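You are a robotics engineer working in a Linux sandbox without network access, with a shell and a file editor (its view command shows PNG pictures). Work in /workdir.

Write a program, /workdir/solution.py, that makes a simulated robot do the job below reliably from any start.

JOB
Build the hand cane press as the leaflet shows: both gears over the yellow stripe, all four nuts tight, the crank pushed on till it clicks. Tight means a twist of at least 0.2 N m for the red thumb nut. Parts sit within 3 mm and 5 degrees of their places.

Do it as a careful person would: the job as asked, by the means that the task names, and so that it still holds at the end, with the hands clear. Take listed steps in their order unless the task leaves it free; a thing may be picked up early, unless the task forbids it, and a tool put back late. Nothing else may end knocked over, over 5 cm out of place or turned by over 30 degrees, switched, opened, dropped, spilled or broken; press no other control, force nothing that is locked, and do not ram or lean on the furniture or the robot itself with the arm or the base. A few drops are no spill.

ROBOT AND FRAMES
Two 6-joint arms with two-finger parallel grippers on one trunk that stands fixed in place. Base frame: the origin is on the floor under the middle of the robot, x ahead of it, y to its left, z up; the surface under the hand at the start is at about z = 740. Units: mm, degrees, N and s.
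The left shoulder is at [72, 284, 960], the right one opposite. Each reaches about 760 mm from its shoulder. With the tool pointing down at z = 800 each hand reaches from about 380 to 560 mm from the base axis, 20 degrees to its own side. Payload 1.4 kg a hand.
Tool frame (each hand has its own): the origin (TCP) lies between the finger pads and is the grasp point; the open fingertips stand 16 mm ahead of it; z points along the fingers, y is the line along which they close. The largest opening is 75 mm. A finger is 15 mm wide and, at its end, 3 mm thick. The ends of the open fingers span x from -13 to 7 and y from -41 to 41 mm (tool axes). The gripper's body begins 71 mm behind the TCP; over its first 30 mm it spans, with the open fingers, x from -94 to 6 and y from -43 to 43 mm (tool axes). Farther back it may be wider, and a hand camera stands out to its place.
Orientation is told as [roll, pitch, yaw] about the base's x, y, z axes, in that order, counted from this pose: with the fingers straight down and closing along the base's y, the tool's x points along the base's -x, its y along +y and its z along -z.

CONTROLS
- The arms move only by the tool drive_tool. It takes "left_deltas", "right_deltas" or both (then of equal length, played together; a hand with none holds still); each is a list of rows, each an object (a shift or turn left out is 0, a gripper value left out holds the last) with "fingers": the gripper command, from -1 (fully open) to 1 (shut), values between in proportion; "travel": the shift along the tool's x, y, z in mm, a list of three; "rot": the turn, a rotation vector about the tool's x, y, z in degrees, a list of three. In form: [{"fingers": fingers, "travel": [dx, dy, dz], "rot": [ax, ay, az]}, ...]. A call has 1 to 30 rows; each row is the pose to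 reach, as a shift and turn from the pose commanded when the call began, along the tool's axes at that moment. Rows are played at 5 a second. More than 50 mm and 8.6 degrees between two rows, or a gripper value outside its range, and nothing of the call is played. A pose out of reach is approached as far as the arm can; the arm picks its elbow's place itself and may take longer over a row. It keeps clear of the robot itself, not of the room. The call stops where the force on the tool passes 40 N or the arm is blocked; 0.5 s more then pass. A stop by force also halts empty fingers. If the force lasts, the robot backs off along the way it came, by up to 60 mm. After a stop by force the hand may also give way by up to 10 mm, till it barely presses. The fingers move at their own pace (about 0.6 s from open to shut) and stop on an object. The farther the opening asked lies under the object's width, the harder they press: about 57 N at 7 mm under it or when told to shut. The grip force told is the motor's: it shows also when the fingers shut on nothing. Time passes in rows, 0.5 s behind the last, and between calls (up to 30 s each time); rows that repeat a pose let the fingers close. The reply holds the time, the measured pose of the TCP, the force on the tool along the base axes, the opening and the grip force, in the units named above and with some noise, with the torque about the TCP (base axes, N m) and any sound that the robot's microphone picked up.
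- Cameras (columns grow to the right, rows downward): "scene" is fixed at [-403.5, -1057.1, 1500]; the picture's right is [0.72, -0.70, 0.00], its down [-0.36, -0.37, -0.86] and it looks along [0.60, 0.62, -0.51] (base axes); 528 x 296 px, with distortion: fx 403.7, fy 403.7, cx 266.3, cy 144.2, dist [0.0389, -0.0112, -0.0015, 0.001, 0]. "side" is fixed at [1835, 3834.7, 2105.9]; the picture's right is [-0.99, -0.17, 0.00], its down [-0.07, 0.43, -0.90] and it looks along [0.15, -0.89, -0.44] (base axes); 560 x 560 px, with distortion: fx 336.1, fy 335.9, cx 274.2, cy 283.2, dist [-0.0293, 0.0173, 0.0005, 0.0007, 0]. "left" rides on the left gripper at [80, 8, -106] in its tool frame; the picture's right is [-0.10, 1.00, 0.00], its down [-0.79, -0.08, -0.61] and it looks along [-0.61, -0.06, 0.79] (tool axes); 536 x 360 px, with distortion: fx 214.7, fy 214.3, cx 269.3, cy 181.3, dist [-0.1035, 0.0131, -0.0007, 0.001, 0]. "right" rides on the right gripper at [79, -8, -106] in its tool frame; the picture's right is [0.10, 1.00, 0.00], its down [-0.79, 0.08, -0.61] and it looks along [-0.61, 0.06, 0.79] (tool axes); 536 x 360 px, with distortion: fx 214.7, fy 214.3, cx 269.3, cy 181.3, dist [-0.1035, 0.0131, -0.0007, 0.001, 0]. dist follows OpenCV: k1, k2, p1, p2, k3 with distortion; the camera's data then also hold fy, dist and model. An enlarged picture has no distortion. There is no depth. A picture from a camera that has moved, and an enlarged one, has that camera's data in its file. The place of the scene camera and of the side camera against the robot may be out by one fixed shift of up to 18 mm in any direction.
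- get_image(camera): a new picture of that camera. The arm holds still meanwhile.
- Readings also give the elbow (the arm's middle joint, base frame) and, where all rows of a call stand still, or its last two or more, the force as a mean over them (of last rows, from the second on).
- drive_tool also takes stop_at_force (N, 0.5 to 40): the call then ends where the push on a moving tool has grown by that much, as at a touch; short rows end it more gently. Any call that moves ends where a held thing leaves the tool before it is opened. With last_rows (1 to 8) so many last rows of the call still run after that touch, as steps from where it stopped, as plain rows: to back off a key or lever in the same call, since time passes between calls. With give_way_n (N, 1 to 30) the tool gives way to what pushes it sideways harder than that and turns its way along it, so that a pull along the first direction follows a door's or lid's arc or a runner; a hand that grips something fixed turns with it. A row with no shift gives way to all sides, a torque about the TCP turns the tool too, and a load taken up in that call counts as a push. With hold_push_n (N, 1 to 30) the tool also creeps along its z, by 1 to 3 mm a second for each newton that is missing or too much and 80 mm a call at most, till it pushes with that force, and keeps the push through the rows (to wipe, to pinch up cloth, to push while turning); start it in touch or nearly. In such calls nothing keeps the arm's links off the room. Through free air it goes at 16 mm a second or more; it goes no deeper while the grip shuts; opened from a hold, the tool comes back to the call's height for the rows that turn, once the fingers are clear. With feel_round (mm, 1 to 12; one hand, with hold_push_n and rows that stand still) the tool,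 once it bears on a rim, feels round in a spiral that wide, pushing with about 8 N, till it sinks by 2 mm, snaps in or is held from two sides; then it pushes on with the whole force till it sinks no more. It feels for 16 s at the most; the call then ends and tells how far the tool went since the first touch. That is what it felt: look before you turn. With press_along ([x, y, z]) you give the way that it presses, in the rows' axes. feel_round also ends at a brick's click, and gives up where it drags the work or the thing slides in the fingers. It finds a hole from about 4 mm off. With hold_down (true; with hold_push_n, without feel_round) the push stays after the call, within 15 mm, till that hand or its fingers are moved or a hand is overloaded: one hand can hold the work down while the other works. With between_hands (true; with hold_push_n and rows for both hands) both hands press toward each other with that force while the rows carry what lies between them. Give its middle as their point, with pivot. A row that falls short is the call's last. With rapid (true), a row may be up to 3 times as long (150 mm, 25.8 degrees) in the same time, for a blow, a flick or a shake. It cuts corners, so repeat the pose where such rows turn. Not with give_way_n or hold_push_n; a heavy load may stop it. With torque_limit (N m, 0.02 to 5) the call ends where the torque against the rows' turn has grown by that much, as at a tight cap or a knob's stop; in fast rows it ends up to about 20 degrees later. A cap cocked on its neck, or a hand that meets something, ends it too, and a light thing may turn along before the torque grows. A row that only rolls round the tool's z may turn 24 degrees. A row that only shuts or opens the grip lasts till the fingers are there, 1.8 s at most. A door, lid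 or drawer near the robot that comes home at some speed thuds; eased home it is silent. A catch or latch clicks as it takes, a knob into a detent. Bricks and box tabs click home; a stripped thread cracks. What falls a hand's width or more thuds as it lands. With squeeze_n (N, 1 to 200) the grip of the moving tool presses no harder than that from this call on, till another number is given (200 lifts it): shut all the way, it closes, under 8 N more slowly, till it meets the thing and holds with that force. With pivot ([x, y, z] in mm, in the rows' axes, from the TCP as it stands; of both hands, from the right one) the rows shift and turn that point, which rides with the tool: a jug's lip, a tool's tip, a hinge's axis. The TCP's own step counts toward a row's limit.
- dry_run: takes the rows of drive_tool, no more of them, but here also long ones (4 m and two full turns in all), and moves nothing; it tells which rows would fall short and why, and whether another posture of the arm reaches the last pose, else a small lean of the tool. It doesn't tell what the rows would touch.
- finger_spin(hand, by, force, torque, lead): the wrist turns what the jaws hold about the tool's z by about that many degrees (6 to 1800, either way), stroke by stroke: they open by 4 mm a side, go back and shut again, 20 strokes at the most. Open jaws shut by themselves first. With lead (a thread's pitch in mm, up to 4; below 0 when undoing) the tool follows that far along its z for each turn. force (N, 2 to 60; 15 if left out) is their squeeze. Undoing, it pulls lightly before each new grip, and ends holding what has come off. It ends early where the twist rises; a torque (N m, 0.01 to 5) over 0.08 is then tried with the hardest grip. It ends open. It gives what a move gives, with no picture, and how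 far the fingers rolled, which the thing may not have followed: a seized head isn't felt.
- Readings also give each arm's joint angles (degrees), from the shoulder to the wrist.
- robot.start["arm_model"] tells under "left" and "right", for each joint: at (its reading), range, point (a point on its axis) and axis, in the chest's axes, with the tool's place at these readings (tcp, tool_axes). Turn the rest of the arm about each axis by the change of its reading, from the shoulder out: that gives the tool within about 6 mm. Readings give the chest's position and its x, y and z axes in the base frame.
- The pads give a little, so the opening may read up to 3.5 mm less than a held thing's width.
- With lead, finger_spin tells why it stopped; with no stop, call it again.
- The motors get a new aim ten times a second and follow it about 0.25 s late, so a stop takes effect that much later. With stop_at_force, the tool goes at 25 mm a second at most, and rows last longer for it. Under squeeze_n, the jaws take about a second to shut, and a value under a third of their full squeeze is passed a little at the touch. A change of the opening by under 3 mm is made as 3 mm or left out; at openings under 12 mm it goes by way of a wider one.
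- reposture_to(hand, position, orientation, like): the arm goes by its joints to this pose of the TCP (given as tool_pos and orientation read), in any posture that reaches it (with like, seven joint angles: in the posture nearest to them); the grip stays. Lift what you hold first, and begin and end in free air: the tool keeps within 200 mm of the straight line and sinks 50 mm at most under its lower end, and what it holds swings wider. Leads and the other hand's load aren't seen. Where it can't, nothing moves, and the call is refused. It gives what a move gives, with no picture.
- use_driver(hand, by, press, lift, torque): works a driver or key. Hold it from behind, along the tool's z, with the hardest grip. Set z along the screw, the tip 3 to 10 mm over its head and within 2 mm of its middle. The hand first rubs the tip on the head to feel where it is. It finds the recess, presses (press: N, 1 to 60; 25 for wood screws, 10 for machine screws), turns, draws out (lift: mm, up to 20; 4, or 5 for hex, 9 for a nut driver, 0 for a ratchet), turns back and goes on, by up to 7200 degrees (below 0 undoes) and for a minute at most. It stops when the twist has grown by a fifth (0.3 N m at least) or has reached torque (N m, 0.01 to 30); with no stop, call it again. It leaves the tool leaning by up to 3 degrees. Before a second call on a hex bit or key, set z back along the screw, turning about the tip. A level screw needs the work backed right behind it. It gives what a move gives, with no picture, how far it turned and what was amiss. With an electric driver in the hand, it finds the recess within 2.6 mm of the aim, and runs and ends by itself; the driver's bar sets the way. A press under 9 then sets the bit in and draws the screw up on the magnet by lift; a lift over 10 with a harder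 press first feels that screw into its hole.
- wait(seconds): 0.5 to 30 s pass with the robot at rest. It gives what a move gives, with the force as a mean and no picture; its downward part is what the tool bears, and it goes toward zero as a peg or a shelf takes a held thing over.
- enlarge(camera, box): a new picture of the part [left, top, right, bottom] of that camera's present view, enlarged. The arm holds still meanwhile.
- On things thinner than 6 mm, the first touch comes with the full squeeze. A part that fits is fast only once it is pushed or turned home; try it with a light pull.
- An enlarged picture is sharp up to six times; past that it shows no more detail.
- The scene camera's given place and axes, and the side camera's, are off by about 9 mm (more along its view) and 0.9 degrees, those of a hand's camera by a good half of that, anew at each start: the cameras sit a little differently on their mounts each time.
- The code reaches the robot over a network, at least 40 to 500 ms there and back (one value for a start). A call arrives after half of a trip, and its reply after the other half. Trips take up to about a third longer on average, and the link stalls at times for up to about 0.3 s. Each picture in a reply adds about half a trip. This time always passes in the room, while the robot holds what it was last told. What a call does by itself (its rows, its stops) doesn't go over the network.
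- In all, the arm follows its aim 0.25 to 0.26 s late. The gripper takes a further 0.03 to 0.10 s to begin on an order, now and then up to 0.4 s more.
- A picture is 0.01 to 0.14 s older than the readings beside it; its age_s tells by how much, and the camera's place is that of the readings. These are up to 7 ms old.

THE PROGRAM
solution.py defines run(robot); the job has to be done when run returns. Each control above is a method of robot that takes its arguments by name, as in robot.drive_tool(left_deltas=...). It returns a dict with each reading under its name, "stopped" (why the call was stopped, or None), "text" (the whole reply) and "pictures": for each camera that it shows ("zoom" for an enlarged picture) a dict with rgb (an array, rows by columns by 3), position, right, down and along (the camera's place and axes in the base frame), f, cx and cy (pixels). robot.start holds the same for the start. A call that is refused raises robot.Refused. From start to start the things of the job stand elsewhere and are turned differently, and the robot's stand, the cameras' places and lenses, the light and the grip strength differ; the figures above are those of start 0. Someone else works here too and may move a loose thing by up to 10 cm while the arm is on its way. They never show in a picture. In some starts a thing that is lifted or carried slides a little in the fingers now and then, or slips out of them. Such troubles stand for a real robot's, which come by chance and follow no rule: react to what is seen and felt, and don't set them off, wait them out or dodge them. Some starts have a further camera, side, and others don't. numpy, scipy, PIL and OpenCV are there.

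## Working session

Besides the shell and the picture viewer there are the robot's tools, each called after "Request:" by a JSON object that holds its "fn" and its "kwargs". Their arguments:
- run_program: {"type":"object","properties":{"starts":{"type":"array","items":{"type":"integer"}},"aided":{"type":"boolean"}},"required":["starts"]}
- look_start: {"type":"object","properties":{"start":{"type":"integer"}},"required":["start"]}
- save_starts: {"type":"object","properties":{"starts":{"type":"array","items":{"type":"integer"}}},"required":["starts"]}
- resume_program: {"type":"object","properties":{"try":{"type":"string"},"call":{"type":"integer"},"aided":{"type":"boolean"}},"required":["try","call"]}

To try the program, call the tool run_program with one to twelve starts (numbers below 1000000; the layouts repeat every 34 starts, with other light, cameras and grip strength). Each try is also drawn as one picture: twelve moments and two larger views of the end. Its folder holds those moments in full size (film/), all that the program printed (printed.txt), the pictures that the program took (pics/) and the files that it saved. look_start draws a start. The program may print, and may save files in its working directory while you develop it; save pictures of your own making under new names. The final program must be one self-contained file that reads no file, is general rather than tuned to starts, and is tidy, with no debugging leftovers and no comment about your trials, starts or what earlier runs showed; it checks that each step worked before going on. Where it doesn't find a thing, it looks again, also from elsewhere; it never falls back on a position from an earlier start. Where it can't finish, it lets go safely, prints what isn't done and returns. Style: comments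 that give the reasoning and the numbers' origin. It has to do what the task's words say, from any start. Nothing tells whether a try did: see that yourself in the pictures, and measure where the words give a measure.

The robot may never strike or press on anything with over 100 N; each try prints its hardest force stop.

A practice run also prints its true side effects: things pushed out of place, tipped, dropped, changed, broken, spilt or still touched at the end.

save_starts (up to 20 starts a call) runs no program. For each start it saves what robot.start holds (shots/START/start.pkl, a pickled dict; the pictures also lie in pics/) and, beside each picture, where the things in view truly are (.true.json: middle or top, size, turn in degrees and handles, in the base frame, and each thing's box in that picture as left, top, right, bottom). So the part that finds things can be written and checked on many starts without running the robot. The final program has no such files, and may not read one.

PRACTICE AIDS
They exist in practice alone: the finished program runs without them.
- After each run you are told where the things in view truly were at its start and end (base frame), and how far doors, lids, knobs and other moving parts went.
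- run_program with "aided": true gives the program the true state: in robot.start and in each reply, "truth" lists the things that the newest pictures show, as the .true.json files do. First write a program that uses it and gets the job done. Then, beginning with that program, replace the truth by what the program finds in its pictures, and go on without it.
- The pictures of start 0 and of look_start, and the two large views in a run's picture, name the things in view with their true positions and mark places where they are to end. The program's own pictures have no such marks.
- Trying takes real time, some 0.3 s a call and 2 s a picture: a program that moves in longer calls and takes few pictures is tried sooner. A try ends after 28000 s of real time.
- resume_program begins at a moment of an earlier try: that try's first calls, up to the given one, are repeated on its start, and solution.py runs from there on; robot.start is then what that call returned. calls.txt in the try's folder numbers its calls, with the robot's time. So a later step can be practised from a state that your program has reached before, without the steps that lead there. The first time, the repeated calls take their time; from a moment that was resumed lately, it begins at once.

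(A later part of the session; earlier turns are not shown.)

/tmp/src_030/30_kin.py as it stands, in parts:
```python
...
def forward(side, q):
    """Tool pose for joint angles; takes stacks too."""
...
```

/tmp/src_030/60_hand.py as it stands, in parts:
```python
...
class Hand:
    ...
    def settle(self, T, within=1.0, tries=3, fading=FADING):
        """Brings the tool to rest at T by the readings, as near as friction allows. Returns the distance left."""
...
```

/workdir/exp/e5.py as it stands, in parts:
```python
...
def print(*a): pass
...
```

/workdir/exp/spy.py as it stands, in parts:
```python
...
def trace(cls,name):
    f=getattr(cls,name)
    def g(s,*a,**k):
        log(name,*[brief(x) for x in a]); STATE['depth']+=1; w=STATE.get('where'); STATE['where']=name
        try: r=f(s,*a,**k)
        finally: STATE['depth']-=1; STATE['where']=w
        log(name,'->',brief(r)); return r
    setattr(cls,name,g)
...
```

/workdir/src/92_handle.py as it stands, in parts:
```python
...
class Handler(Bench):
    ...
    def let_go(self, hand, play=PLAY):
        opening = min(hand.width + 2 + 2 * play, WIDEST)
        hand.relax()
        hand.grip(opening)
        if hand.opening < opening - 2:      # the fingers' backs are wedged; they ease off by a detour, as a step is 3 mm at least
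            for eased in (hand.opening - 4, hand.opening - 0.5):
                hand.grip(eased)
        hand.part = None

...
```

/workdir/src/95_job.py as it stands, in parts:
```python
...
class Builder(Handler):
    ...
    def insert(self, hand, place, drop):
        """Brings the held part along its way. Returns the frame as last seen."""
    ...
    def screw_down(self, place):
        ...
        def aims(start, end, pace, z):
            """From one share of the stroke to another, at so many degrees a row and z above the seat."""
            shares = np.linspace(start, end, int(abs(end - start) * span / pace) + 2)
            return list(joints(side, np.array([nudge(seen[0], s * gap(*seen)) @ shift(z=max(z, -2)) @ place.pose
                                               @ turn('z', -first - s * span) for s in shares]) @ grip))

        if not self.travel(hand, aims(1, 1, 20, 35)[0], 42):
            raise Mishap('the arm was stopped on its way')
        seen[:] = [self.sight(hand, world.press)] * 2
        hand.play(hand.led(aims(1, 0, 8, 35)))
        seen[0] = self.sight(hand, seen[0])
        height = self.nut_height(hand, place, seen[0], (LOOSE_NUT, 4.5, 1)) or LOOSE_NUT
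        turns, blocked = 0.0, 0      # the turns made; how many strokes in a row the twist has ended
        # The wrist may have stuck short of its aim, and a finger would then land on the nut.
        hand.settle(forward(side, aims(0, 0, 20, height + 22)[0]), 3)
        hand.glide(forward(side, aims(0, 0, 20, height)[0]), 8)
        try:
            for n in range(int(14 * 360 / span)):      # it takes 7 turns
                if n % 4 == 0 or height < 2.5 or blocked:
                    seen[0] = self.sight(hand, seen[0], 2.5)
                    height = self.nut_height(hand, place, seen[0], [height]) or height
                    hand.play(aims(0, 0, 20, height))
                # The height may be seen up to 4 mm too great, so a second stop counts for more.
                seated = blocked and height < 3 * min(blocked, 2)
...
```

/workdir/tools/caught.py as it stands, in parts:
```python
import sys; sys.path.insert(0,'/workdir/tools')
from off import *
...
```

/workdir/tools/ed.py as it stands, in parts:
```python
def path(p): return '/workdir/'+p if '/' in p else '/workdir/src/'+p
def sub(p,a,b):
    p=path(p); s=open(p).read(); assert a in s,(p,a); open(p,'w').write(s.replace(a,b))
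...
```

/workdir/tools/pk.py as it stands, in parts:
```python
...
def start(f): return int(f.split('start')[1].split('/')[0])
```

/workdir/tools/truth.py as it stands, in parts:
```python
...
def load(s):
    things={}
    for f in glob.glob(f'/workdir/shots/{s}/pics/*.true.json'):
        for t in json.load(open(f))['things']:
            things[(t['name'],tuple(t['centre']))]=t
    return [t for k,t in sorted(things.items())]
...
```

```bash
cd /workdir && sed -n 1,60p src/30_kin.py; python3 - <<'EOF'
import pickle, numpy as np, glob
np.set_printoptions(precision=1,suppress=True,linewidth=160)
rows=[]
for f in sorted(glob.glob('/workdir/runs/030_start*/trace.pkl')):
    s=int(f.split('start')[1].split('/')[0])
    for e in pickle.load(open(f,'rb')):
        if e['part'] is None: rows.append([s,e['side'],*e['q'],*(e['aim']-e['q'])])
r=np.array(rows)
aim4=r[:,5]+r[:,11]
for lo in range(66,92,3):
    m=(aim4>=lo)&(aim4<lo+3)
    if m.sum(): print(lo,m.sum(),np.percentile(r[m,11],[5,50,90,99]))
m=(r[:,11]>2)&(aim4>75)
print(m.sum()); 
for x in r[m][::max(1,m.sum()//25)]: print(x)
EOF
```

```text
# ----------------------------------------------------------------------------
# Arm kinematics. Lengths and ranges are those of robot.start['arm_model'].
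# Joints: shoulder yaw, shoulder pitch, elbow, wrist pitch, wrist yaw, roll.
# ----------------------------------------------------------------------------
SIDES = {'left': 1, 'right': -1}
SHOULDER_Z = 960.0
UPPER_ARM, FOREARM, FOREARM_BEND = 264.0, np.hypot(245, 60), np.arctan2(60, 245)
WRIST, HAND, TCP_OFF_AXIS = 74.0, 166.3, 44.1
TOOL_AXES = np.array([[0, 0, 1.0], [0, 1, 0], [-1, 0, 0]])
TOOL_DOWN = np.diag([-1.0, 1, -1])
# The elbow is straight at 14 degrees; swung in by over 80 degrees, an arm meets the other one.
LOWEST = np.array([-80.0, -60, 20, -88, -88, -118])
HIGHEST = np.array([80.0, 110, 168, 88, 88, 118])


def shoulder(side):
    return np.array([60.0, 300.0 * side, SHOULDER_Z])


def wrist_point(q):
    """Reach and height of the wrist's pitch joint, from the shoulder's pitch joint."""
    a = np.radians(q[..., 1])
    b = a + np.radians(q[..., 2]) - FOREARM_BEND
    return UPPER_ARM * np.sin(a) + FOREARM * np.sin(b), UPPER_ARM * np.cos(a) + FOREARM * np.cos(b)


def two_links(reach, height):
    """Shoulder pitch and elbow for a wrist point; out of reach the arm is straight."""
    cosine = (reach ** 2 + height ** 2 - UPPER_ARM ** 2 - FOREARM ** 2) / (2 * UPPER_ARM * FOREARM)
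    e = np.arccos(np.clip(cosine, -1, 1))
    a = np.arctan2(reach, height) - np.arctan2(FOREARM * np.sin(e), UPPER_ARM + FOREARM * np.cos(e))
    return np.degrees(a), np.degrees(e + FOREARM_BEND)


def forward(side, q):
    """Tool pose for joint angles; takes stacks too."""
    q = np.asarray(q, float)
    pitch = q[..., 1] + q[..., 2] + q[..., 3] - 90
    reach, height = wrist_point(q)
    reach, height = reach + 20 + WRIST * np.cos(np.radians(pitch)), height - WRIST * np.sin(np.radians(pitch))
    yaw = rot('z', q[..., 0])
    R = yaw @ rot('y', pitch) @ rot('z', -q[..., 4]) @ rot('x', q[..., 5]) @ TOOL_AXES
    T = np.zeros(q.shape[:-1] + (4, 4))
    T[..., :3, :3], T[..., 3, 3] = R, 1
    T[..., :3, 3] = (shoulder(side) + yaw[..., 0] * reach[..., None] + UP * height[..., None]
                     + HAND * R[..., 2] + TCP_OFF_AXIS * R[..., 0])
    return T


def joints(side, T):
    """Joint angles for a tool pose; takes stacks too. See Hand.slack for whether they can be had."""
    R = T[..., :3, :3]
    w = T[..., :3, 3] - HAND * R[..., 2] - TCP_OFF_AXIS * R[..., 0] - shoulder(side)
    yaw = np.degrees(np.arctan2(w[..., 1], w[..., 0]))
    R = rot('z', -yaw) @ R
    swing = -np.degrees(np.arcsin(np.clip(R[..., 1, 2], -1, 1)))
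    pitch = np.arctan2(-R[..., 2, 2], R[..., 0, 2])
    a, e = two_links(norm(w[..., :2]) - 20 - WRIST * np.cos(pitch), w[..., 2] + WRIST * np.sin(pitch))
    pitch = np.degrees(pitch)
    M = rot('z', swing) @ rot('y', -pitch) @ R @ TOOL_AXES.T
66 391 [-0.7 -0.1  0.4  0.9]
69 387 [-0.7 -0.1  0.4  1. ]
72 745 [-0.5  0.1  0.6  1.2]
75 1116 [-0.5  0.2  0.8  1.6]
78 705 [-0.4  0.2  0.8  1.8]
81 55 [-0.2  0.3  2.7  3.5]
84 27 [-0.4  0.4  0.9  1.4]
87 24 [0.1 3.  3.8 4.1]
29
[ 58.    1.  -28.1  49.6  37.5  80.4  31.3  81.6  -0.2   1.1  -1.    2.5   0.5   0.3]
[ 58.    1.  -43.1  55.3  27.3  83.9 -37.5 -80.2  -0.3   0.9  -1.7   3.6  -0.6  -0.3]
[ 58.    1.  -43.2  49.7  40.8  77.  -38.4 -81.4  -0.    0.9   1.1   2.2   0.1   0.5]
[ 58.    1.  -43.2  54.5  26.6  83.5 -39.4 -81.4  -0.    1.8  -3.8   4.    0.1   0.1]
[ 58.    1.  -27.8  49.4  38.   80.1  31.3  81.4  -0.4   1.4  -1.7   2.9   0.4   0.5]
[ 58.    1.  -43.   55.4  27.1  84.1 -37.5 -79.9  -0.3   0.7  -1.5   3.4  -0.5  -0.5]
[ 58.    1.  -43.2  49.3  41.3  77.  -38.5 -81.2  -0.    0.9   0.1   2.3  -0.3  -0.3]
[ 58.    1.  -43.4  54.2  26.5  84.2 -39.2 -80.8   0.1   0.9  -1.2   3.3   0.2   0.1]
[ 58.    1.  -28.1  49.4  38.2  80.2  31.2  81.1  -0.1   1.4  -2.    2.8   0.5   0.7]
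[ 58.    1.  -43.1  54.1  29.6  84.1 -37.7 -80.2  -0.2   1.8  -3.4   3.4  -0.3  -0.3]
[ 58.    1.  -43.4  54.6  25.4  83.6 -39.1 -80.7   0.1   0.7  -1.4   3.9  -0.   -0. ]
[ 58.    1.  -28.   49.9  36.6  79.9  31.   81.3  -0.2   0.9  -0.5   3.2   0.8   0.5]
[ 58.    1.  -43.2  55.7  25.6  84.  -37.4 -80.3  -0.2   0.9  -0.7   3.5  -0.6  -0.1]
[ 58.    1.  -43.1  49.5  40.9  76.4 -37.9 -81.4   0.1   0.8   0.2   2.3  -0.1  -0.1]
[ 58.    1.  -43.1  49.   41.9  75.9 -38.  -81.3   0.    1.    0.9   2.7  -0.2   0.4]
[ 58.    1.  -43.2  53.4  29.   84.6 -38.9 -81.1  -0.    0.    0.    2.9  -0.   -0.1]
[ 58.    1.  -28.2  49.7  37.   80.   31.1  81.2  -0.1   1.2  -1.2   3.4   0.7   0.6]
[ 58.    1.  -43.   54.3  28.5  84.2 -37.3 -79.9  -0.3   1.6  -2.4   3.3  -0.6  -0.5]
[ 58.    1.  -43.4  53.   28.   84.  -39.2 -81.4  -0.1   2.8  -5.    3.5   0.   -0. ]
[ 58.    1.  -28.1  49.7  37.5  79.9  31.3  81.1  -0.1   1.2  -1.8   3.5   0.5   0.7]
[ 58.    1.  -43.2  54.6  28.3  84.4 -37.4 -79.9  -0.2   1.9  -3.2   3.1  -0.7  -0.5]
[ 58.    1.  -43.2  53.1  27.4  83.4 -38.9 -80.8  -0.1   2.7  -4.4   4.1  -0.   -0.1]
[ 58.    1.  -27.9  49.8  36.3  80.1  31.2  81.3  -0.3   1.2  -0.8   3.5   0.6   0.5]
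[ 58.    1.  -42.9  54.2  27.8  84.2 -37.3 -79.7  -0.4   2.   -2.2   3.3  -0.7  -0.7]
[ 58.    1.  -28.1  47.9  44.3  74.9  31.1  81.2  -0.1   2.9  -0.9   2.   -0.1   0.5]
[ 58.    1.  -28.   48.1  45.9  73.9  31.1  81.4   0.1   2.1  -1.3   2.2  -0.2   0.5]
[ 58.    1.  -27.9  47.6  46.5  73.5  31.1  81.2   0.    1.9  -2.1   2.4   0.7   0.6]
[ 58.    1.  -28.   47.5  46.6  73.4  31.3  81.1   0.1   2.   -2.    2.3   0.5   0.7]
[61.   1.  -6.8 29.3 83.  73.9 27.6 88.2  0.6 -6.2 -4.6  5.   2.6 -1. ]
```

```bash
cd /workdir && python3 - <<'EOF'
import pickle, numpy as np, glob
np.set_printoptions(precision=1,suppress=True,linewidth=160)
rows=[]
for f in sorted(glob.glob('/workdir/runs/0[23]*_start*/trace.pkl')):
    s=int(f.split('start')[1].split('/')[0]); run=int(f.split('/')[3][:3])
    try: T=pickle.load(open(f,'rb'))
    except Exception: continue
    for e in T:
        if e['where'] in('screw_down','take','view_frame','overview','insert','check_place'): rows.append([run,s,e['side'],*e['aim'],*(e['aim']-e['q'])[1:4]])
r=np.array(rows); print(len(r))
m=(r[:,6]>81)
import collections
g=collections.defaultdict(list)
for x in r[m]: g[(int(x[0]),int(x[1]),int(x[2]),int(round(x[7]/15))*15,int(round(x[8]/30))*30)].append(x)
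out=[]
for k,v in g.items():
    v=np.array(v)
    if abs(k[3])>=15 or np.median(v[:,11])>1.5: out.append((k[3],k[4],k[:3],len(v),np.median(v[:,6]).round(1),np.median(v[:,11]).round(1)))
for o in sorted(out)[:60]: print(*o)
EOF
python3 - <<'EOF'
import pickle,glob
f=sorted(glob.glob('/workdir/shots/*/start.pkl'))[0]
d=pickle.load(open(f,'rb'))
for j in d['arm_model']['left']['joints'] if 'joints' in d['arm_model']['left'] else d['arm_model']['left']: print(j)
EOF
```

```text
21112
-45 -90 (24, 1, -1) 2 86.4 0.6
-45 -90 (24, 4, -1) 2 83.3 -0.1
-45 -90 (24, 5, -1) 2 86.3 0.6
-45 -90 (24, 9, -1) 2 84.7 0.4
-45 -90 (29, 37, 1) 1 86.7 0.8
-45 -90 (29, 38, -1) 1 86.5 0.8
-45 -90 (29, 43, -1) 1 87.5 0.3
-45 -90 (30, 56, 1) 1 85.6 1.4
-45 -90 (30, 58, 1) 13 87.5 3.4
-45 -60 (29, 36, 1) 1 81.5 0.4
-30 -90 (24, 10, 1) 2 87.5 -0.3
-30 -90 (24, 12, -1) 2 87.9 0.5
-30 -90 (24, 12, 1) 2 81.6 0.0
-30 -90 (24, 17, -1) 2 87.1 0.4
-30 -90 (24, 17, 1) 1 86.5 4.4
-30 -90 (29, 35, 1) 1 84.9 0.1
-30 -90 (29, 38, 1) 4 84.8 0.8
-30 -90 (29, 39, 1) 7 87.5 0.1
-30 -90 (29, 44, 1) 1 87.3 0.5
-30 -90 (29, 46, -1) 2 87.5 0.0
-30 -90 (29, 51, -1) 1 86.3 0.7
-30 -90 (30, 54, 1) 1 87.5 1.1
-30 -90 (30, 59, 1) 1 85.5 0.7
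-30 -90 (30, 60, -1) 1 83.3 0.9
-30 -90 (30, 60, 1) 1 84.7 0.7
-30 -90 (30, 63, 1) 1 87.3 0.6
-30 -60 (24, 10, 1) 1 83.6 -1.3
-30 -60 (24, 21, 1) 1 87.6 6.2
-30 -60 (29, 35, -1) 1 84.1 1.2
-30 -60 (29, 39, 1) 6 81.4 0.6
-30 -60 (30, 57, -1) 1 84.7 1.3
-30 -60 (30, 61, 1) 1 87.3 0.2
-30 60 (29, 39, 1) 1 87.5 -0.8
-15 -120 (26, 7, -1) 2 82.1 1.2
-15 -90 (24, 1, -1) 2 87.3 0.8
-15 -90 (24, 1, 1) 2 88.2 0.8
-15 -90 (24, 4, -1) 2 86.6 1.0
-15 -90 (24, 4, 1) 2 85.2 0.4
-15 -90 (24, 5, -1) 2 87.8 0.6
-15 -90 (24, 5, 1) 2 85.4 -0.3
-15 -90 (24, 9, -1) 2 86.2 -0.1
-15 -90 (24, 9, 1) 2 84.4 1.0
-15 -90 (24, 17, 1) 88 86.3 3.0
-15 -90 (29, 35, -1) 1 87.5 0.3
-15 -90 (29, 36, 1) 1 87.5 0.6
-15 -90 (29, 38, -1) 1 87.5 0.5
-15 -90 (29, 39, -1) 1 87.5 0.3
-15 -90 (29, 43, -1) 1 87.5 0.8
-15 -90 (29, 43, 1) 2 85.8 1.8
-15 -90 (29, 44, 1) 1 86.1 0.6
-15 -90 (29, 51, -1) 1 84.2 0.4
-15 -90 (29, 51, 1) 7 86.3 0.4
-15 -90 (30, 34, -1) 2 85.4 0.2
-15 -90 (30, 56, 1) 1 87.5 0.5
-15 -90 (30, 57, 1) 1 85.1 0.9
-15 -90 (30, 58, 1) 1 83.4 0.6
-15 -90 (30, 62, 1) 1 86.4 -0.4
-15 -60 (24, 1, 1) 40 81.5 0.3
-15 -60 (29, 35, -1) 1 83.6 1.0
-15 -60 (29, 36, 1) 1 82.4 0.6
at
range
point
axis
slides
tcp
tool_axes
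```

```bash
cd /workdir && cat > /tmp/e33.py <<'EOF'
import sys; sys.path.insert(0,'/workdir/tools')
from ed import *
sub('92_handle.py','for eased in (hand.opening - 4, hand.opening - 0.5):','for eased in (hand.opening - 3.5, hand.opening + 0.5):')
sub('95_job.py','''        # The wrist may have stuck short of its aim, and a finger would then land on the nut.
        hand.settle(forward(side, aims(0, 0, 20, height + 22)[0]), 3)
''','''        # Near its limits the wrist stays short of its aim; without a halt just above the nut, a finger would land on it.
        hand.settle(forward(side, aims(0, 0, 20, height + 18)[0]), 3, 2)
''')
EOF
python3 /tmp/e33.py; cat src/20_shape.py; sed -n 60,95p src/30_kin.py; cat src/40_models.py
```

```text
# ----------------------------------------------------------------------------
# Solid models: unions of convex pieces, with their edges and surface sampled
# ----------------------------------------------------------------------------
def box(x, y, z):
    return np.array(list(itertools.product(x, y, z)), float)


def prism(axis, span, outline):
    """A convex outline in the two other coordinates, drawn out along an axis."""
    k = 'xyz'.index(axis)
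    return np.vstack([np.insert(np.array(outline, float), k, s, axis=1) for s in span])


def circle(radius, middle=(0, 0), sides=20):
    a = np.arange(sides) * 2 * np.pi / sides
    return radius * np.c_[np.cos(a), np.sin(a)] + middle


def lathe(axis, profile, middle=(0, 0), sides=20):
    """A convex body of revolution; profile lists (place along the axis, radius)."""
    return np.vstack([prism(axis, [s], circle(r, middle, sides)) for s, r in profile])


def mirrored(pieces, axis):
    flip = np.where(np.arange(3) == 'xyz'.index(axis), -1, 1)
    return list(pieces) + [p * flip for p in pieces]


class Shape:
    """pieces: corner arrays of convex solids. marks: (closed outline, normal) drawn on a face.

    pitch is the distance between the sample points on edges; the surface gets one per 2 pitches.
    """

    def __init__(self, pieces, marks=(), pitch=2.0, shiny=False):
        self.pieces, self.corners = pieces, np.vstack(list(pieces) + [m for m, _ in marks])
        self.middle = (self.corners.min(0) + self.corners.max(0)) / 2
        self.radius = norm(self.corners - self.middle).max()
        planes, edges, faces, first = [], [], [], 0
        for piece in pieces:
            hull = ConvexHull(piece)
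            n = hull.equations[:, :3]
            planes.append(np.unique(hull.equations.round(5) + 0.0, axis=0))
            faces += [(piece[s], m) for s, m in zip(hull.simplices, n)]
            for i, (simplex, beside) in enumerate(zip(hull.simplices, hull.neighbors)):
                for k, j in enumerate(beside):
                    if j > i and n[i] @ n[j] < 0.9995:
                        edges.append([*(np.delete(simplex, k) + first), *n[i], *n[j]])
            first += len(piece)
        self.planes = np.vstack(planes).astype(np.float32)
        self.firsts = np.cumsum([0] + [len(p) for p in planes[:-1]])
        for outline, n in marks:
            edges += [[first + i, first + (i + 1) % len(outline), *n, *n] for i in range(len(outline))]
            first += len(outline)
        self._sample_edges(np.array(edges), pitch)
        self._sample_surface(faces, 2 * pitch)
        self.plain = np.ones(len(self.points), bool)      # edges that have the part's own colour
        self.probes = box(*zip(self.corners.min(0), self.corners.max(0)))
        self.shiny, self.views = shiny, {}

    def _sample_edges(self, edges, pitch):
        ends = edges[:, :2].astype(int)
        count = np.maximum(1, np.round(norm(np.diff(self.corners[ends], axis=1)[:, 0]) / pitch)).astype(int)
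        which = np.repeat(np.arange(len(edges)), count)
        part = np.concatenate([(np.arange(n) + 0.5) / n for n in count])[:, None]
        a, b = self.corners[ends[which, 0]], self.corners[ends[which, 1]]
        p, n1, n2 = a + part * (b - a), edges[which, 2:5], edges[which, 5:8]
        # Where two pieces join, an edge of one is no edge of the whole: there is matter beside it.
        out, side = unit(n1 + n2), unit(n1 - n2)
        free = np.ones(len(p), bool)
        for probe in (out, n1 + 0.6 * side, n2 - 0.6 * side):
            free &= self.distance(p + 0.3 * probe) > 0.02
        self.ends, self.part = ends[which][free], part[free]
        self.points, self.tangents, self.n1, self.n2 = p[free], unit(b - a)[free], n1[free], n2[free]
        bend = np.sum(self.n1 * self.n2, axis=1)
        # Facets of a round face meet at under 32 degrees and show only as its outline.
        self.sharp = (bend < 0.85) | (bend > 0.9999)

    def _sample_surface(self, faces, pitch):
        corners, normals = np.array([f for f, _ in faces]), np.array([n for _, n in faces])
        area = norm(np.cross(corners[:, 1] - corners[:, 0], corners[:, 2] - corners[:, 0])) / 2
        n = int(area.sum() / pitch ** 2) + 1
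        which = np.searchsorted(np.cumsum(area), (np.arange(n) + 0.5) * area.sum() / n)
        weights = np.random.default_rng(0).dirichlet([1, 1, 1], n)
        p = np.einsum('nk,nkj->nj', weights, corners[which])
        outer = self.distance(p + 0.3 * normals[which]) > 0.02
        self.skin, self.skin_normals = p[outer], normals[which][outer]

    def distance(self, points):
        """How far points are from the solid (negative inside); errs on the near side at corners."""
        d = np.asarray(points, np.float32) @ self.planes[:, :3].T + self.planes[:, 3]
        return np.maximum.reduceat(d, self.firsts, axis=-1).min(-1)

    def hides(self, points, eye, grown):
        """For each point, whether the solid, grown by so many mm, lies between it and the eye."""
        ray = points - eye
        along = np.clip(ray @ (self.middle - eye) / np.sum(ray * ray, axis=1), 0, 1)
        near = norm(eye + along[:, None] * ray - self.middle) < self.radius + abs(grown)
        hidden = np.zeros(len(points), bool)
        if near.any():
            at_point = points[near].astype(np.float32) @ self.planes[:, :3].T + (self.planes[:, 3] - grown)
            at_eye = (self.planes[:, :3] @ eye + self.planes[:, 3] - grown).astype(np.float32)
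            with np.errstate(divide='ignore', invalid='ignore'):
                t = at_point / (at_point - at_eye)
            enter = np.where(at_point > 0, np.where(at_eye > 0, 2, t), 0)
            leave = np.where((at_eye > 0) & (at_point <= 0), t, 1)
            hidden[near] = (np.maximum.reduceat(enter, self.firsts, axis=1)
                            < np.minimum.reduceat(leave, self.firsts, axis=1)).any(1)
        return hidden

    def seen_edges(self, eye, most=None):
        """Edge samples that an eye (in the shape's axes) sees, and which of them are outline."""
        view = unit(eye - self.points)
        f1, f2 = np.sum(view * self.n1, axis=1), np.sum(view * self.n2, axis=1)
        outline = (f1 > 0) != (f2 > 0)
        seen = np.flatnonzero(outline | (self.sharp & (f1 > 0.12) & (f2 > 0.12)))
        if most and len(seen) > 2 * most:
            seen = seen[np.linspace(0, len(seen) - 1, 2 * most).astype(int)]
        seen = seen[~self.hides(self.points[seen], eye, -0.05)]
        return seen, outline[seen]

    def seen_skin(self, eye, most):
        seen = np.flatnonzero(np.sum(unit(eye - self.skin) * self.skin_normals, axis=1) > 0.2)
        if len(seen) > most:
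            seen = seen[np.linspace(0, len(seen) - 1, most).astype(int)]
        return seen[~self.hides(self.skin[seen], eye, -0.05)]

    def coloured(self, skin, up):
        """Which surface samples show the part's own colour: the sides of a shiny part mirror the table."""
        return np.sum(self.skin_normals[skin] * up[..., None, :], axis=-1) > (0.5 if self.shiny else -2)

    def view(self, direction):
        """Even draws of the edge, outline and surface samples seen from about this direction."""
        key = tuple(np.round(unit(direction) * 4).astype(int))
        if key not in self.views:
            eye = self.middle + unit(np.array(key) + (0.03, 0.05, 0.07)) * (200 + 2 * self.radius)
            edges, outline = self.seen_edges(eye, 150)
            self.views[key] = [a[np.linspace(0, len(a) - 1, n).astype(int)] for a, n in
                               ((edges, 64), (edges[outline], 32), (self.seen_skin(eye, 80), 24))]
        return self.views[key]


    M = rot('z', swing) @ rot('y', -pitch) @ R @ TOOL_AXES.T
    return np.stack([yaw, a, e, pitch - a - e + 90, swing, np.degrees(np.arctan2(M[..., 2, 1], M[..., 1, 1]))], -1)


def sag(q):
    """How far the arm's weight bends the three pitch joints beyond their readings, in degrees.

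    Each bends in step with the levers of what hangs on it; the rates come from sightings of a fixed thing.
    """
    elbow, wrist = UPPER_ARM * np.sin(np.radians(q[..., 1])), wrist_point(q)[0]
    pitch = np.radians(q[..., 1] + q[..., 2] + q[..., 3] - 90)
    hand = (WRIST + 56 * np.cos(np.radians(q[..., 4]))) * np.cos(pitch)
    bend = np.zeros_like(q)
    bend[..., 1], bend[..., 2] = (elbow + 2 * wrist + hand) / 1800, (2 * (wrist - elbow) + hand) / 1400
    bend[..., 3] = hand / 280
    return bend


def levers(side, q, point):
    """How many mm a point (tool axes) moves along x, y and z for each degree of each joint: 6 rows."""
    T = forward(side, q + np.vstack([np.zeros(6), 0.1 * np.eye(6)]))
    places = T[:, :3, :3] @ point + T[:, :3, 3]
    return (places[1:] - places[0]) / 0.1


def raised(q, height):
    """The posture with the wrist at least this high above the shoulder, drawn in if it must be."""
    reach, now = wrist_point(q)
    if height <= now:
        return q
    out = q.copy()
    out[1:3] = two_links(min(reach, np.sqrt(495 ** 2 - height ** 2)), height)
    out[3] = np.clip(q[1:4].sum() - out[1:3].sum(), -80, 80)
    return out


# ----------------------------------------------------------------------------
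# The kit. Sizes were measured in enlarged pictures of the parts.
# Press axes: origin under the middle of the base, x along the rollers to the
# crank, y away from the feed side, z up. Each part's axes are those of the
# press when it is in its place, with the origin in its middle.
# ----------------------------------------------------------------------------
TABLE_Z = 740.0
BOARD = 8.0           # thickness of the two boards that the parts lie on
CRADLE = 4.7          # a roller's cradles hold its gear this high above the board
CHEEK_X = 64.0        # middle of a cheek
STUD_Y, STUD_TOP, POST_TOP = 30.0, 181.5, 153.0
PIN_Y, PIN_TOP, PIER_TOP = -59.2, 103.7, 86.9
FLOOR_TOP, WALL_TOP = 14.4, 43.5


def face_circle(axis, place, radius, middle, facing, sides=16):
    return prism(axis, [place], circle(radius, middle, sides)), np.eye(3)['xyz'.index(axis)] * facing


def frame_shape():
    x = (CHEEK_X - 7.7, CHEEK_X + 7.7)
    post = prism('x', x, [(16.3, WALL_TOP), (41.7, WALL_TOP), (41.7, POST_TOP), (20.3, POST_TOP), (16.3, POST_TOP - 4)])
    stud = lathe('z', [(POST_TOP, 3.7), (STUD_TOP - 0.7, 3.7), (STUD_TOP, 3.2)], (CHEEK_X, STUD_Y), 16)
    pin = lathe('z', [(PIER_TOP, 3.7), (PIN_TOP - 3.9, 3.7), (PIN_TOP, 2)], (CHEEK_X, PIN_Y), 16)
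    wall = prism('x', x, [(-71.9, FLOOR_TOP), (72.4, FLOOR_TOP), (57.8, WALL_TOP), (-71.9, WALL_TOP)])
    pier = box(x, (-71.9, -41.7), (WALL_TOP, PIER_TOP))
    gusset = prism('x', x, [(41.7, WALL_TOP), (57.8, WALL_TOP), (41.7, 88.9)])
    cheek = mirrored([post, stud], 'y') + [pin, wall, pier, gusset]
    rails = mirrored([box((-30.4, 30.4), (28.2, 34), (FLOOR_TOP, 16.8))], 'y')
    stripe = prism('z', [FLOOR_TOP], [(-96.2, -75), (-77.6, -75), (-77.6, 75), (-96.2, 75)])
    shape = Shape(mirrored(cheek, 'x') + rails + [box((-99.3, 99.3), (-77.5, 77.5), (2.3, FLOOR_TOP))], [(stripe, UP)], 3.0)
    x, y, z = shape.points.T
    shape.plain = (z < np.where(y < -50, PIER_TOP, POST_TOP) + 0.1) & (x > -75)      # not steel, not the stripe
    return shape


def block_shape(half, saddle_up, saddle_down):
    """A web between the posts with a flange on each face, and half-round saddles for the shafts."""
    a = np.radians([0, 22.5, 45, 67.5, 90])
    ys, depths = [*(7.5 * np.sin(a)), 15.3], [*(7.5 * np.cos(a)), 0]
    slices = [prism('x', (-12.6, 12.6), [(ys[k], z) for k in (i, i + 1) for z in
                                        (half - saddle_up * depths[k], saddle_down * depths[k] - half)])
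              for i in range(5)]
    return Shape(mirrored(slices + mirrored([box((8.7, 12.6), (15.3, 19.9), (-half, half))], 'x'), 'y'), pitch=1.0)


def bridge_shape():
    """Its long edges say nothing of where it ends, so the holes get many samples."""
    holes = [face_circle('z', 6.8 * s, 5, (0, STUD_Y * t), s, 40) for s in (1, -1) for t in (1, -1)]
    return Shape([box((-11, 11), (-43.9, 43.9), (-6.8, 6.8))], holes, 2.2, shiny=True)


def nut_shape():
    """A red body with twelve ribs on a brass boss. Its distance is told from its size, so the ribs count."""
    rib = np.array([(12.2, -3.27), (13.5, 0), (12.2, 3.27)])
    ribs = [prism('z', (-4, 8), np.vstack([rib, -rib])) @ rot('z', a) for a in range(0, 180, 30)]
    shape = Shape(ribs + [lathe('z', [(-8, 7.8), (-4, 7.8)], sides=24)], [face_circle('z', 8 * s, 4.1, (0, 0), s) for s in (1, -1)], 1.0)
    shape.plain = shape.points[:, 2] > -4.1
    shape.sharp &= np.abs(shape.tangents[:, 2]) < 0.5      # the ribs are shaded as if round
    return shape


def feed_shape():
    holes = [face_circle('z', z, 5, (CHEEK_X * t, 0), s) for s, z in ((1, -7.4), (-1, -12)) for t in (1, -1)]
    fins = mirrored([box((18.1, 23.8), (-15.3, 15.3), (-7.4, 11.3))], 'x')
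    return Shape([box((-74, 74), (-15.3, 15.3), (-12, -7.4))] + fins, holes, 1.5)


def pan_shape():
    def wall(low, high):
        return np.array([(*p, -13.3) for p in low] + [(*p, 13.3) for p in high])
    side = wall(itertools.product((-52.8, 52.8), (26.2, 27.3)), itertools.product((-54, 54), (27.3, 28.4)))
    end = wall(itertools.product((51.7, 52.8), (-27.3, 27.3)), itertools.product((52.9, 54), (-28.4, 28.4)))
    return Shape(mirrored([side], 'y') + mirrored([end], 'x') + [box((-52.8, 52.8), (-27.3, 27.3), (-13.3, -12))], pitch=1.5, shiny=True)


def strainer_shape():
    feet = mirrored(mirrored([box((38, 42), (14, 18), (-10.5, -3.5))], 'x'), 'y')
    return Shape([box((-49, 49), (-24, 24), (-3.5, -2)), box((-20, 20), (-1.5, 1.5), (-2, 10.6))] + feet, pitch=1.5)


def roller_shape(end):
    """The gear's teeth and the body's flutes show as smooth outlines of about these radii."""
    return Shape([lathe('x', [(-92, 27.3), (-80, 27.3)], sides=32), lathe('x', [(-50.3, 24.3), (50.3, 24.3)], sides=32),
                  lathe('x', [(-94, 6.7), (end - 1, 6.7), (end, 6)], sides=16)])


def crank_shape():
    """The origin is the mouth of the socket; the arm hangs down."""
    end = (0, -73.3)
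    return Shape([lathe('x', [(0, 11.7), (1, 12.7), (23.3, 12.7), (24.3, 11.7)], sides=24),
                  box((1.6, 7.3), (-7.8, 7.8), (end[1], 0)), lathe('x', [(1.3, 10.2), (8.2, 10.2)], end),
                  lathe('x', [(8.2, 7.8), (22, 10.2), (56.2, 10.2), (58.9, 6)], end)],
                 [face_circle('x', 0, 8.4, (0, 0), -1)], 1.5)


# One finger in tool axes, from its inner face: z, lowest x, highest x, thickness at these two, set-back.
FINGER = np.array([(13.3, -5.1, 6.1, 1.0, 2.5, 0), (3.7, -14.2, 6.2, 1.1, 4.2, 0), (-13.7, -28.4, 6.7, 5.5, 7.2, 0.7),
                   (-32.7, -44.1, 7.2, 12.1, 14.7, 1.8), (-50.7, -64.5, 6.3, 21.5, 23.4, 1.5), (-64.7, -95, 6.9, 25.6, 28, 0.9)])


def finger_pieces(opening):
    cuts = [np.array([(lo, back, z), (hi, back, z), (hi, t_hi, z), (lo, t_lo, z)]) + (0, opening / 2, 0)
            for z, lo, hi, t_lo, t_hi, back in FINGER]
    return [np.vstack(cuts[i:i + 2]) for i in range(len(cuts) - 1)]
```

```bash
cd /workdir && cat src/50_vision.py; awk '{ if (length($0)>132) c++ } END {print c}' src/*.py; awk '{print length($0)}' src/*.py | sort -n | tail -3
```

```text
# ----------------------------------------------------------------------------
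# Pictures, and fitting a shape's edges to them
# ----------------------------------------------------------------------------
def ramp(value, zero, one):
    return np.clip((value - zero) / (one - zero), 0, 1)


# Each camera's gains are set so that the table top shows as TABLE_RGB. Colours are then told by
# x = log(red / green), y = log(green / blue) and brightness v; wood has x 0.1 to 0.4, y 0.25 to 0.65.
TABLE_RGB = np.array([160.0, 117, 80])
COLOURS = {
    'green': lambda x, y, v: ramp(x, -0.1, -0.3) * ramp(y, 0.0, 0.15),
    'red': lambda x, y, v: ramp(x - 0.3 * y, 0.5, 0.75),
    'brass': lambda x, y, v: ramp(y, 0.62, 0.8) * ramp(x, 0.1, 0.2) * ramp(x, 1.0, 0.8),
    'yellow': lambda x, y, v: ramp(y, 0.62, 0.8) * ramp(x - 0.1 * y, 0.18, 0.08),
    'grey': lambda x, y, v: ramp(np.abs(y), 0.28, 0.16) * ramp(np.abs(x), 0.25, 0.15),
    'white': lambda x, y, v: COLOURS['grey'](x, y, v) * ramp(v, 80, 130),
    'dark': lambda x, y, v: ramp(v, 90, 65) * ramp(y, 0.75, 0.6) * ramp(np.abs(x - 0.2), 0.5, 0.35),
    'grey or dark': lambda x, y, v: np.maximum(COLOURS['grey'](x, y, v), COLOURS['dark'](x, y, v)),
    'green or red': lambda x, y, v: np.maximum(COLOURS['green'](x, y, v), COLOURS['red'](x, y, v)),
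    'wood': lambda x, y, v: ramp(np.abs(y - 0.46), 0.28, 0.2) * ramp(np.abs(x - 0.27), 0.26, 0.2) * ramp(v, 55, 75),
    'board': lambda x, y, v: COLOURS['wood'](x, y, v) * ramp(y - 1.8 * x, -0.04, 0.04),
}


def camera_pose(data):
    u, _, v = np.linalg.svd(np.array([data['right'], data['down'], data['along']]).T)
    return pose(data['position'], u @ v)


def sample(image, u):
    u = u.astype(np.float32)
    return cv2.remap(image, u[..., 0], u[..., 1], cv2.INTER_LINEAR, borderMode=cv2.BORDER_REPLICATE)


class Picture:
    """An enlarged (so undistorted) picture. camera: its best known pose; screens: what hides the view."""

    def __init__(self, data, camera, screens, gains):
        self.camera, self.eye, self.screens, self.gains = camera, camera[:3, 3], list(screens), gains
        self.f, self.middle = data['f'], np.array([data['cx'], data['cy']])
        self.rgb = cv2.GaussianBlur(data['rgb'].astype(np.float32), (0, 0), 0.9)
        self.size = np.array(self.rgb.shape[1::-1])
        self.gx = cv2.Sobel(self.rgb, cv2.CV_32F, 1, 0, ksize=3, scale=1 / 8)
        self.gy = cv2.Sobel(self.rgb, cv2.CV_32F, 0, 1, ksize=3, scale=1 / 8)
        self.maps = {}

    def project(self, points):
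        X = (points - self.eye) @ self.camera[:3, :3]
        depth = np.maximum(X[..., 2], 1.0)
        return X[..., :2] / depth[..., None] * self.f + self.middle, depth

    def scale(self, point):
        """Pixels to the mm at a point."""
        return self.f / self.project(point)[1]

    def ray(self, u):
        x = (np.asarray(u) - self.middle) / self.f
        return np.concatenate([x, np.ones_like(x[..., :1])], -1) @ self.camera[:3, :3].T

    def on_level(self, u, z):
        ray = self.ray(u)
        return self.eye + ray * ((z - self.eye[2]) / np.minimum(ray[..., 2], -0.02))[..., None]

    def inside(self, u, margin=2):
        return np.all((u >= margin) & (u <= self.size - 1 - margin), axis=-1)

    def shows(self, points, screens=()):
        u, depth = self.project(points)
        seen = self.inside(u) & (depth > 20)
        screens = [*self.screens, *screens]
        if screens and seen.any():
            # Only a screen whose ball comes near the bundle of rays needs the full test.
            middle = points[seen].mean(0)
            ray, balls = middle - self.eye, np.array([T[:3, :3] @ shape.middle + T[:3, 3] for shape, T, _ in screens])
            apart = norm(self.eye + np.clip((balls - self.eye) @ ray / (ray @ ray), 0, 1)[:, None] * ray - balls)
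            for (shape, T, grown), room in zip(screens, apart - norm(points[seen] - middle).max()):
                if room < shape.radius + 3:
                    back = inv(T)
                    seen[seen] = ~shape.hides(apply(back, points[seen]), apply(back, self.eye), grown)
        return seen

    def colour(self, name):
        """How well each pixel suits a colour, from 0 to 1."""
        if name not in self.maps:
            r, g, b = (self.rgb * self.gains + 6).astype(np.float32).transpose(2, 0, 1)
            self.maps[name] = COLOURS[name](np.log(r / g), np.log(g / b), np.maximum(r, g))
        return self.maps[name]

    def shrunk(self, image, scale):
        return cv2.resize(image, None, fx=scale, fy=scale, interpolation=cv2.INTER_AREA)

    def ridges(self, scale):
        """Edge strength in 8 directions, shrunk and smeared so that a rough guess still meets it."""
        if scale in self.maps:
            return self.maps[scale]
        fine = min(1.0, 3 * scale)
        rgb = self.shrunk(self.rgb, fine)
        gx, gy = [cv2.Sobel(rgb, cv2.CV_32F, *d, ksize=3, scale=1 / 8) / (rgb + 25) for d in ((1, 0), (0, 1))]
        xx, xy, yy = (gx * gx).sum(2), (gx * gy).sum(2), (gy * gy).sum(2)
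        maps, size = [], self.shrunk(self.rgb, scale).shape[1::-1]
        for a in np.arange(8) * np.pi / 8:
            along = np.maximum(float(np.cos(a) ** 2) * xx + float(np.sin(2 * a)) * xy + float(np.sin(a) ** 2) * yy, 0)
            e = np.maximum(np.sqrt(along) - 1.5 * np.sqrt(np.maximum(xx + yy - along, 0)), 0)
            e = cv2.dilate((e / (e + 0.04)).astype(np.float32), np.ones((5, 5)))
            maps.append(cv2.resize(e, size, interpolation=cv2.INTER_AREA))
        return self.maps.setdefault(scale, np.array(maps))


class Edges:
    """A shape's edge samples that a picture should show, with the picture's edges near each."""

    def __init__(self, picture, shape, T, reach, colour=None, screens=(), most=400):
        k, outline = shape.seen_edges(apply(inv(T), picture.eye), most)
        X = apply(T, shape.points[k])
        u, depth = picture.project(X)
        tangent = picture.project(X + 0.1 * shape.tangents[k] @ T[:3, :3].T)[0] - u
        keep = picture.shows(X, screens) & (norm(tangent) * depth / picture.f > 0.025)
        self.share = keep.mean() if len(k) else 0.0
        self.index, self.outline, self.X, self.u, depth, tangent = [a[keep] for a in (k, outline, X, u, depth, unit(tangent))]
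        self.count = len(self.index)
        if not self.count:
            return
        n = np.c_[tangent[:, 1], -tangent[:, 0]]
        out = picture.project(self.X + 0.1 * (shape.n1 + shape.n2)[self.index] @ T[:3, :3].T)[0] - self.u
        self.n = n * np.where(np.sum(out * n, axis=1) < 0, -1, 1)[:, None]
        x = (self.u - picture.middle) / picture.f
        # Pixels along the normal for each mm and degree that the shape is nudged.
        J = (np.c_[self.n, -np.sum(self.n * x, axis=1)] * (picture.f / depth)[:, None]) @ picture.camera[:3, :3].T
        self.J = np.c_[J, np.radians(np.cross(self.X - T[:3, 3], J))]
        # A shiny part shows its own colour only on faces that look up.
        normals = np.stack([shape.n1[self.index], shape.n2[self.index]]) @ T[:3, :3].T
        tinted = np.any((np.sum(normals * (picture.eye - self.X), axis=-1) > 0) & (normals[..., 2] > 0.5), axis=0)
        self._search(picture, reach, colour, shape.plain[self.index] & (tinted | (not shape.shiny)), shape.shiny)

    def _search(self, picture, reach, colour, plain, shiny):
        steps = np.arange(-reach - 1, reach + 2)
        n = self.n[:, None].astype(np.float32)
        grid = self.u[:, None] + steps[:, None] * n
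        gx, gy = sample(picture.gx, grid), sample(picture.gy, grid)
        along, across = gx * n[..., :1] + gy * n[..., 1:], gx * n[..., 1:] - gy * n[..., :1]
        # The place of an edge comes from the plain gradient, its weight from the contrast.
        size = norm(along)
        a, b, c = size[:, :-2], size[:, 1:-1], size[:, 2:]
        peak = (b >= a) & (b > c)
        offset = steps[1:-1] + np.where(peak, 0.5 * (a - c) / np.minimum(a - 2 * b + c, -1e-6), 0)
        level = sample(picture.rgb, grid) + 25
        e = np.maximum(norm(along / level) - 1.2 * norm(across / level) - 0.004, 0)[:, 1:-1] * peak
        weight = e / (e + 0.04)
        if colour:
            inner, outer = [sample(picture.colour(colour), grid[:, 1:-1] + s * n) for s in (-3, 3)]
            suits = np.where(self.outline[:, None], inner * (1 - 0.5 * outer), (np.maximum if shiny else np.minimum)(inner, outer))
            weight = weight * np.where(plain[:, None], 0.1 + 0.9 * suits, 1)
        best = np.argsort(-weight, axis=1)[:, :4]
        self.offset, self.weight = np.take_along_axis(offset, best, 1), np.take_along_axis(weight, best, 1)

    def solve(self, widths, stiffness, pull):
        """The nudge that best lays the samples on edges, each choosing softly among its candidates."""
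        step = np.zeros(6)
        for width in widths:
            p = self.weight * np.exp(-0.5 * ((self.offset - (self.J @ step)[:, None]) / width) ** 2)
            total = p.sum(1)
            self.met = total / (total + 0.1)
            self.aim = (p * self.offset).sum(1) / (total + 1e-9)
            self.trust = 0.2 * self.met / width ** 2      # neighbouring samples err alike: one in five counts
            self.information = (self.J.T * self.trust) @ self.J
            step = np.linalg.solve(self.information + stiffness, (self.J.T * self.trust) @ self.aim + stiffness @ pull)
        return step


def springs(mm, degrees, axes=None):
    """Stiffness of a belief about a pose that is good to so many mm and degrees along the given axes."""
    K = np.diag(1 / np.r_[np.broadcast_to(mm, 3), np.broadcast_to(degrees, 3)] ** 2.0)
    if axes is None:
        return K
    R = np.kron(np.eye(2), axes)
    return R @ K @ R.T


def fit(picture, shape, T, stiffness, reaches, colour=None, screens=(), belief=None, most=400):
    """Refines pose T. Returns it with the share of its visible edges that were met, and those edges."""
    belief = T if belief is None else belief
    for reach in reaches:
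        edges = Edges(picture, shape, T, reach, colour, screens, most)
        if edges.count < 20:
            return T, 0.0, edges
        T = nudge(T, edges.solve(np.geomspace(reach / 2, max(reach / 5, 0.9), 4), stiffness, gap(T, belief)))
    return T, edges.met.mean(), edges


def guesses(picture, shape, colour, poses, window, count, grain=0.1):
    """Slides each pose over the picture by up to window radii; returns the best few that differ.

    The score adds edges met and the part's colour inside its outline, less that colour just outside.
    """
    middles = poses[:, :3, :3] @ shape.middle + poses[:, :3, 3]
    radius = shape.radius * picture.f / max(np.median(picture.project(middles)[1]), 60)
    scale = min(1.0, 1.25 ** -round(np.log(grain * radius) / np.log(1.25)))      # in steps, so that the maps are shared
    half = int(np.ceil(window * radius * scale))
    tint = picture.shrunk(picture.colour(colour), scale)
    maps = np.concatenate([picture.ridges(scale), tint[None]])
    maps = np.pad((maps * 255).astype(np.uint8), ((0, 0), (2 * half + 1,) * 2, (2 * half + 1,) * 2), constant_values=40)
    windows = np.lib.stride_tricks.sliding_window_view(maps, (2 * half + 1,) * 2, axis=(1, 2))

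    def project(points):
        return (picture.project(points @ poses[:, :3, :3].transpose(0, 2, 1) + poses[:, None, :3, 3])[0] + 0.5) * scale - 0.5

    def mean(layer, u, counted=None):
        x, y = [np.clip(np.round(u[..., k]).astype(int) + half + 1, 0, windows.shape[2 - k] - 1) for k in (0, 1)]
        counted = np.ones(x.shape, bool) if counted is None else counted
        total = (windows[layer, y, x] * counted[..., None, None]).sum(1, dtype=np.uint16)
        return total / (255.0 * np.maximum(counted.sum(1), 1))[:, None, None]

    views = [shape.view(d) for d in np.einsum('nji,nj->ni', poses[:, :3, :3], picture.eye - middles)]
    edge, rim, skin = [np.array(a) for a in zip(*views)]
    u = project(shape.points[edge])
    t = project(shape.points[edge] + shape.tangents[edge]) - u
    score = mean(np.round(np.arctan2(-t[..., 0], t[..., 1]) * 8 / np.pi).astype(int) % 8, u)
    u = project(shape.points[rim])
    out = unit(project(shape.points[rim] + shape.n1[rim] + shape.n2[rim]) - u)
    inner = mean(8, project(shape.skin[skin]), shape.coloured(skin, poses[:, 2, :3]))
    score += 0.4 * (inner + (inner if shape.shiny else mean(8, u - out)) - mean(8, u + 1.5 * out))
    score = score.reshape(len(poses), -1)
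    found = []
    for i in np.argsort(-score.max(1))[:20 * count]:
        slid = np.array(np.divmod(score[i].argmax(), 2 * half + 1))[::-1] - half
        T = poses[i].copy()
        T[:3, 3] += picture.camera[:3, :2] @ slid * picture.project(middles[i])[1] / (scale * picture.f)
        if all(norm(apply(T, shape.probes) - apply(other, shape.probes)).max() > 0.3 * shape.radius for other in found):
            found.append(T)
        if len(found) == count:
            break
    return found


13
140
144
146
```

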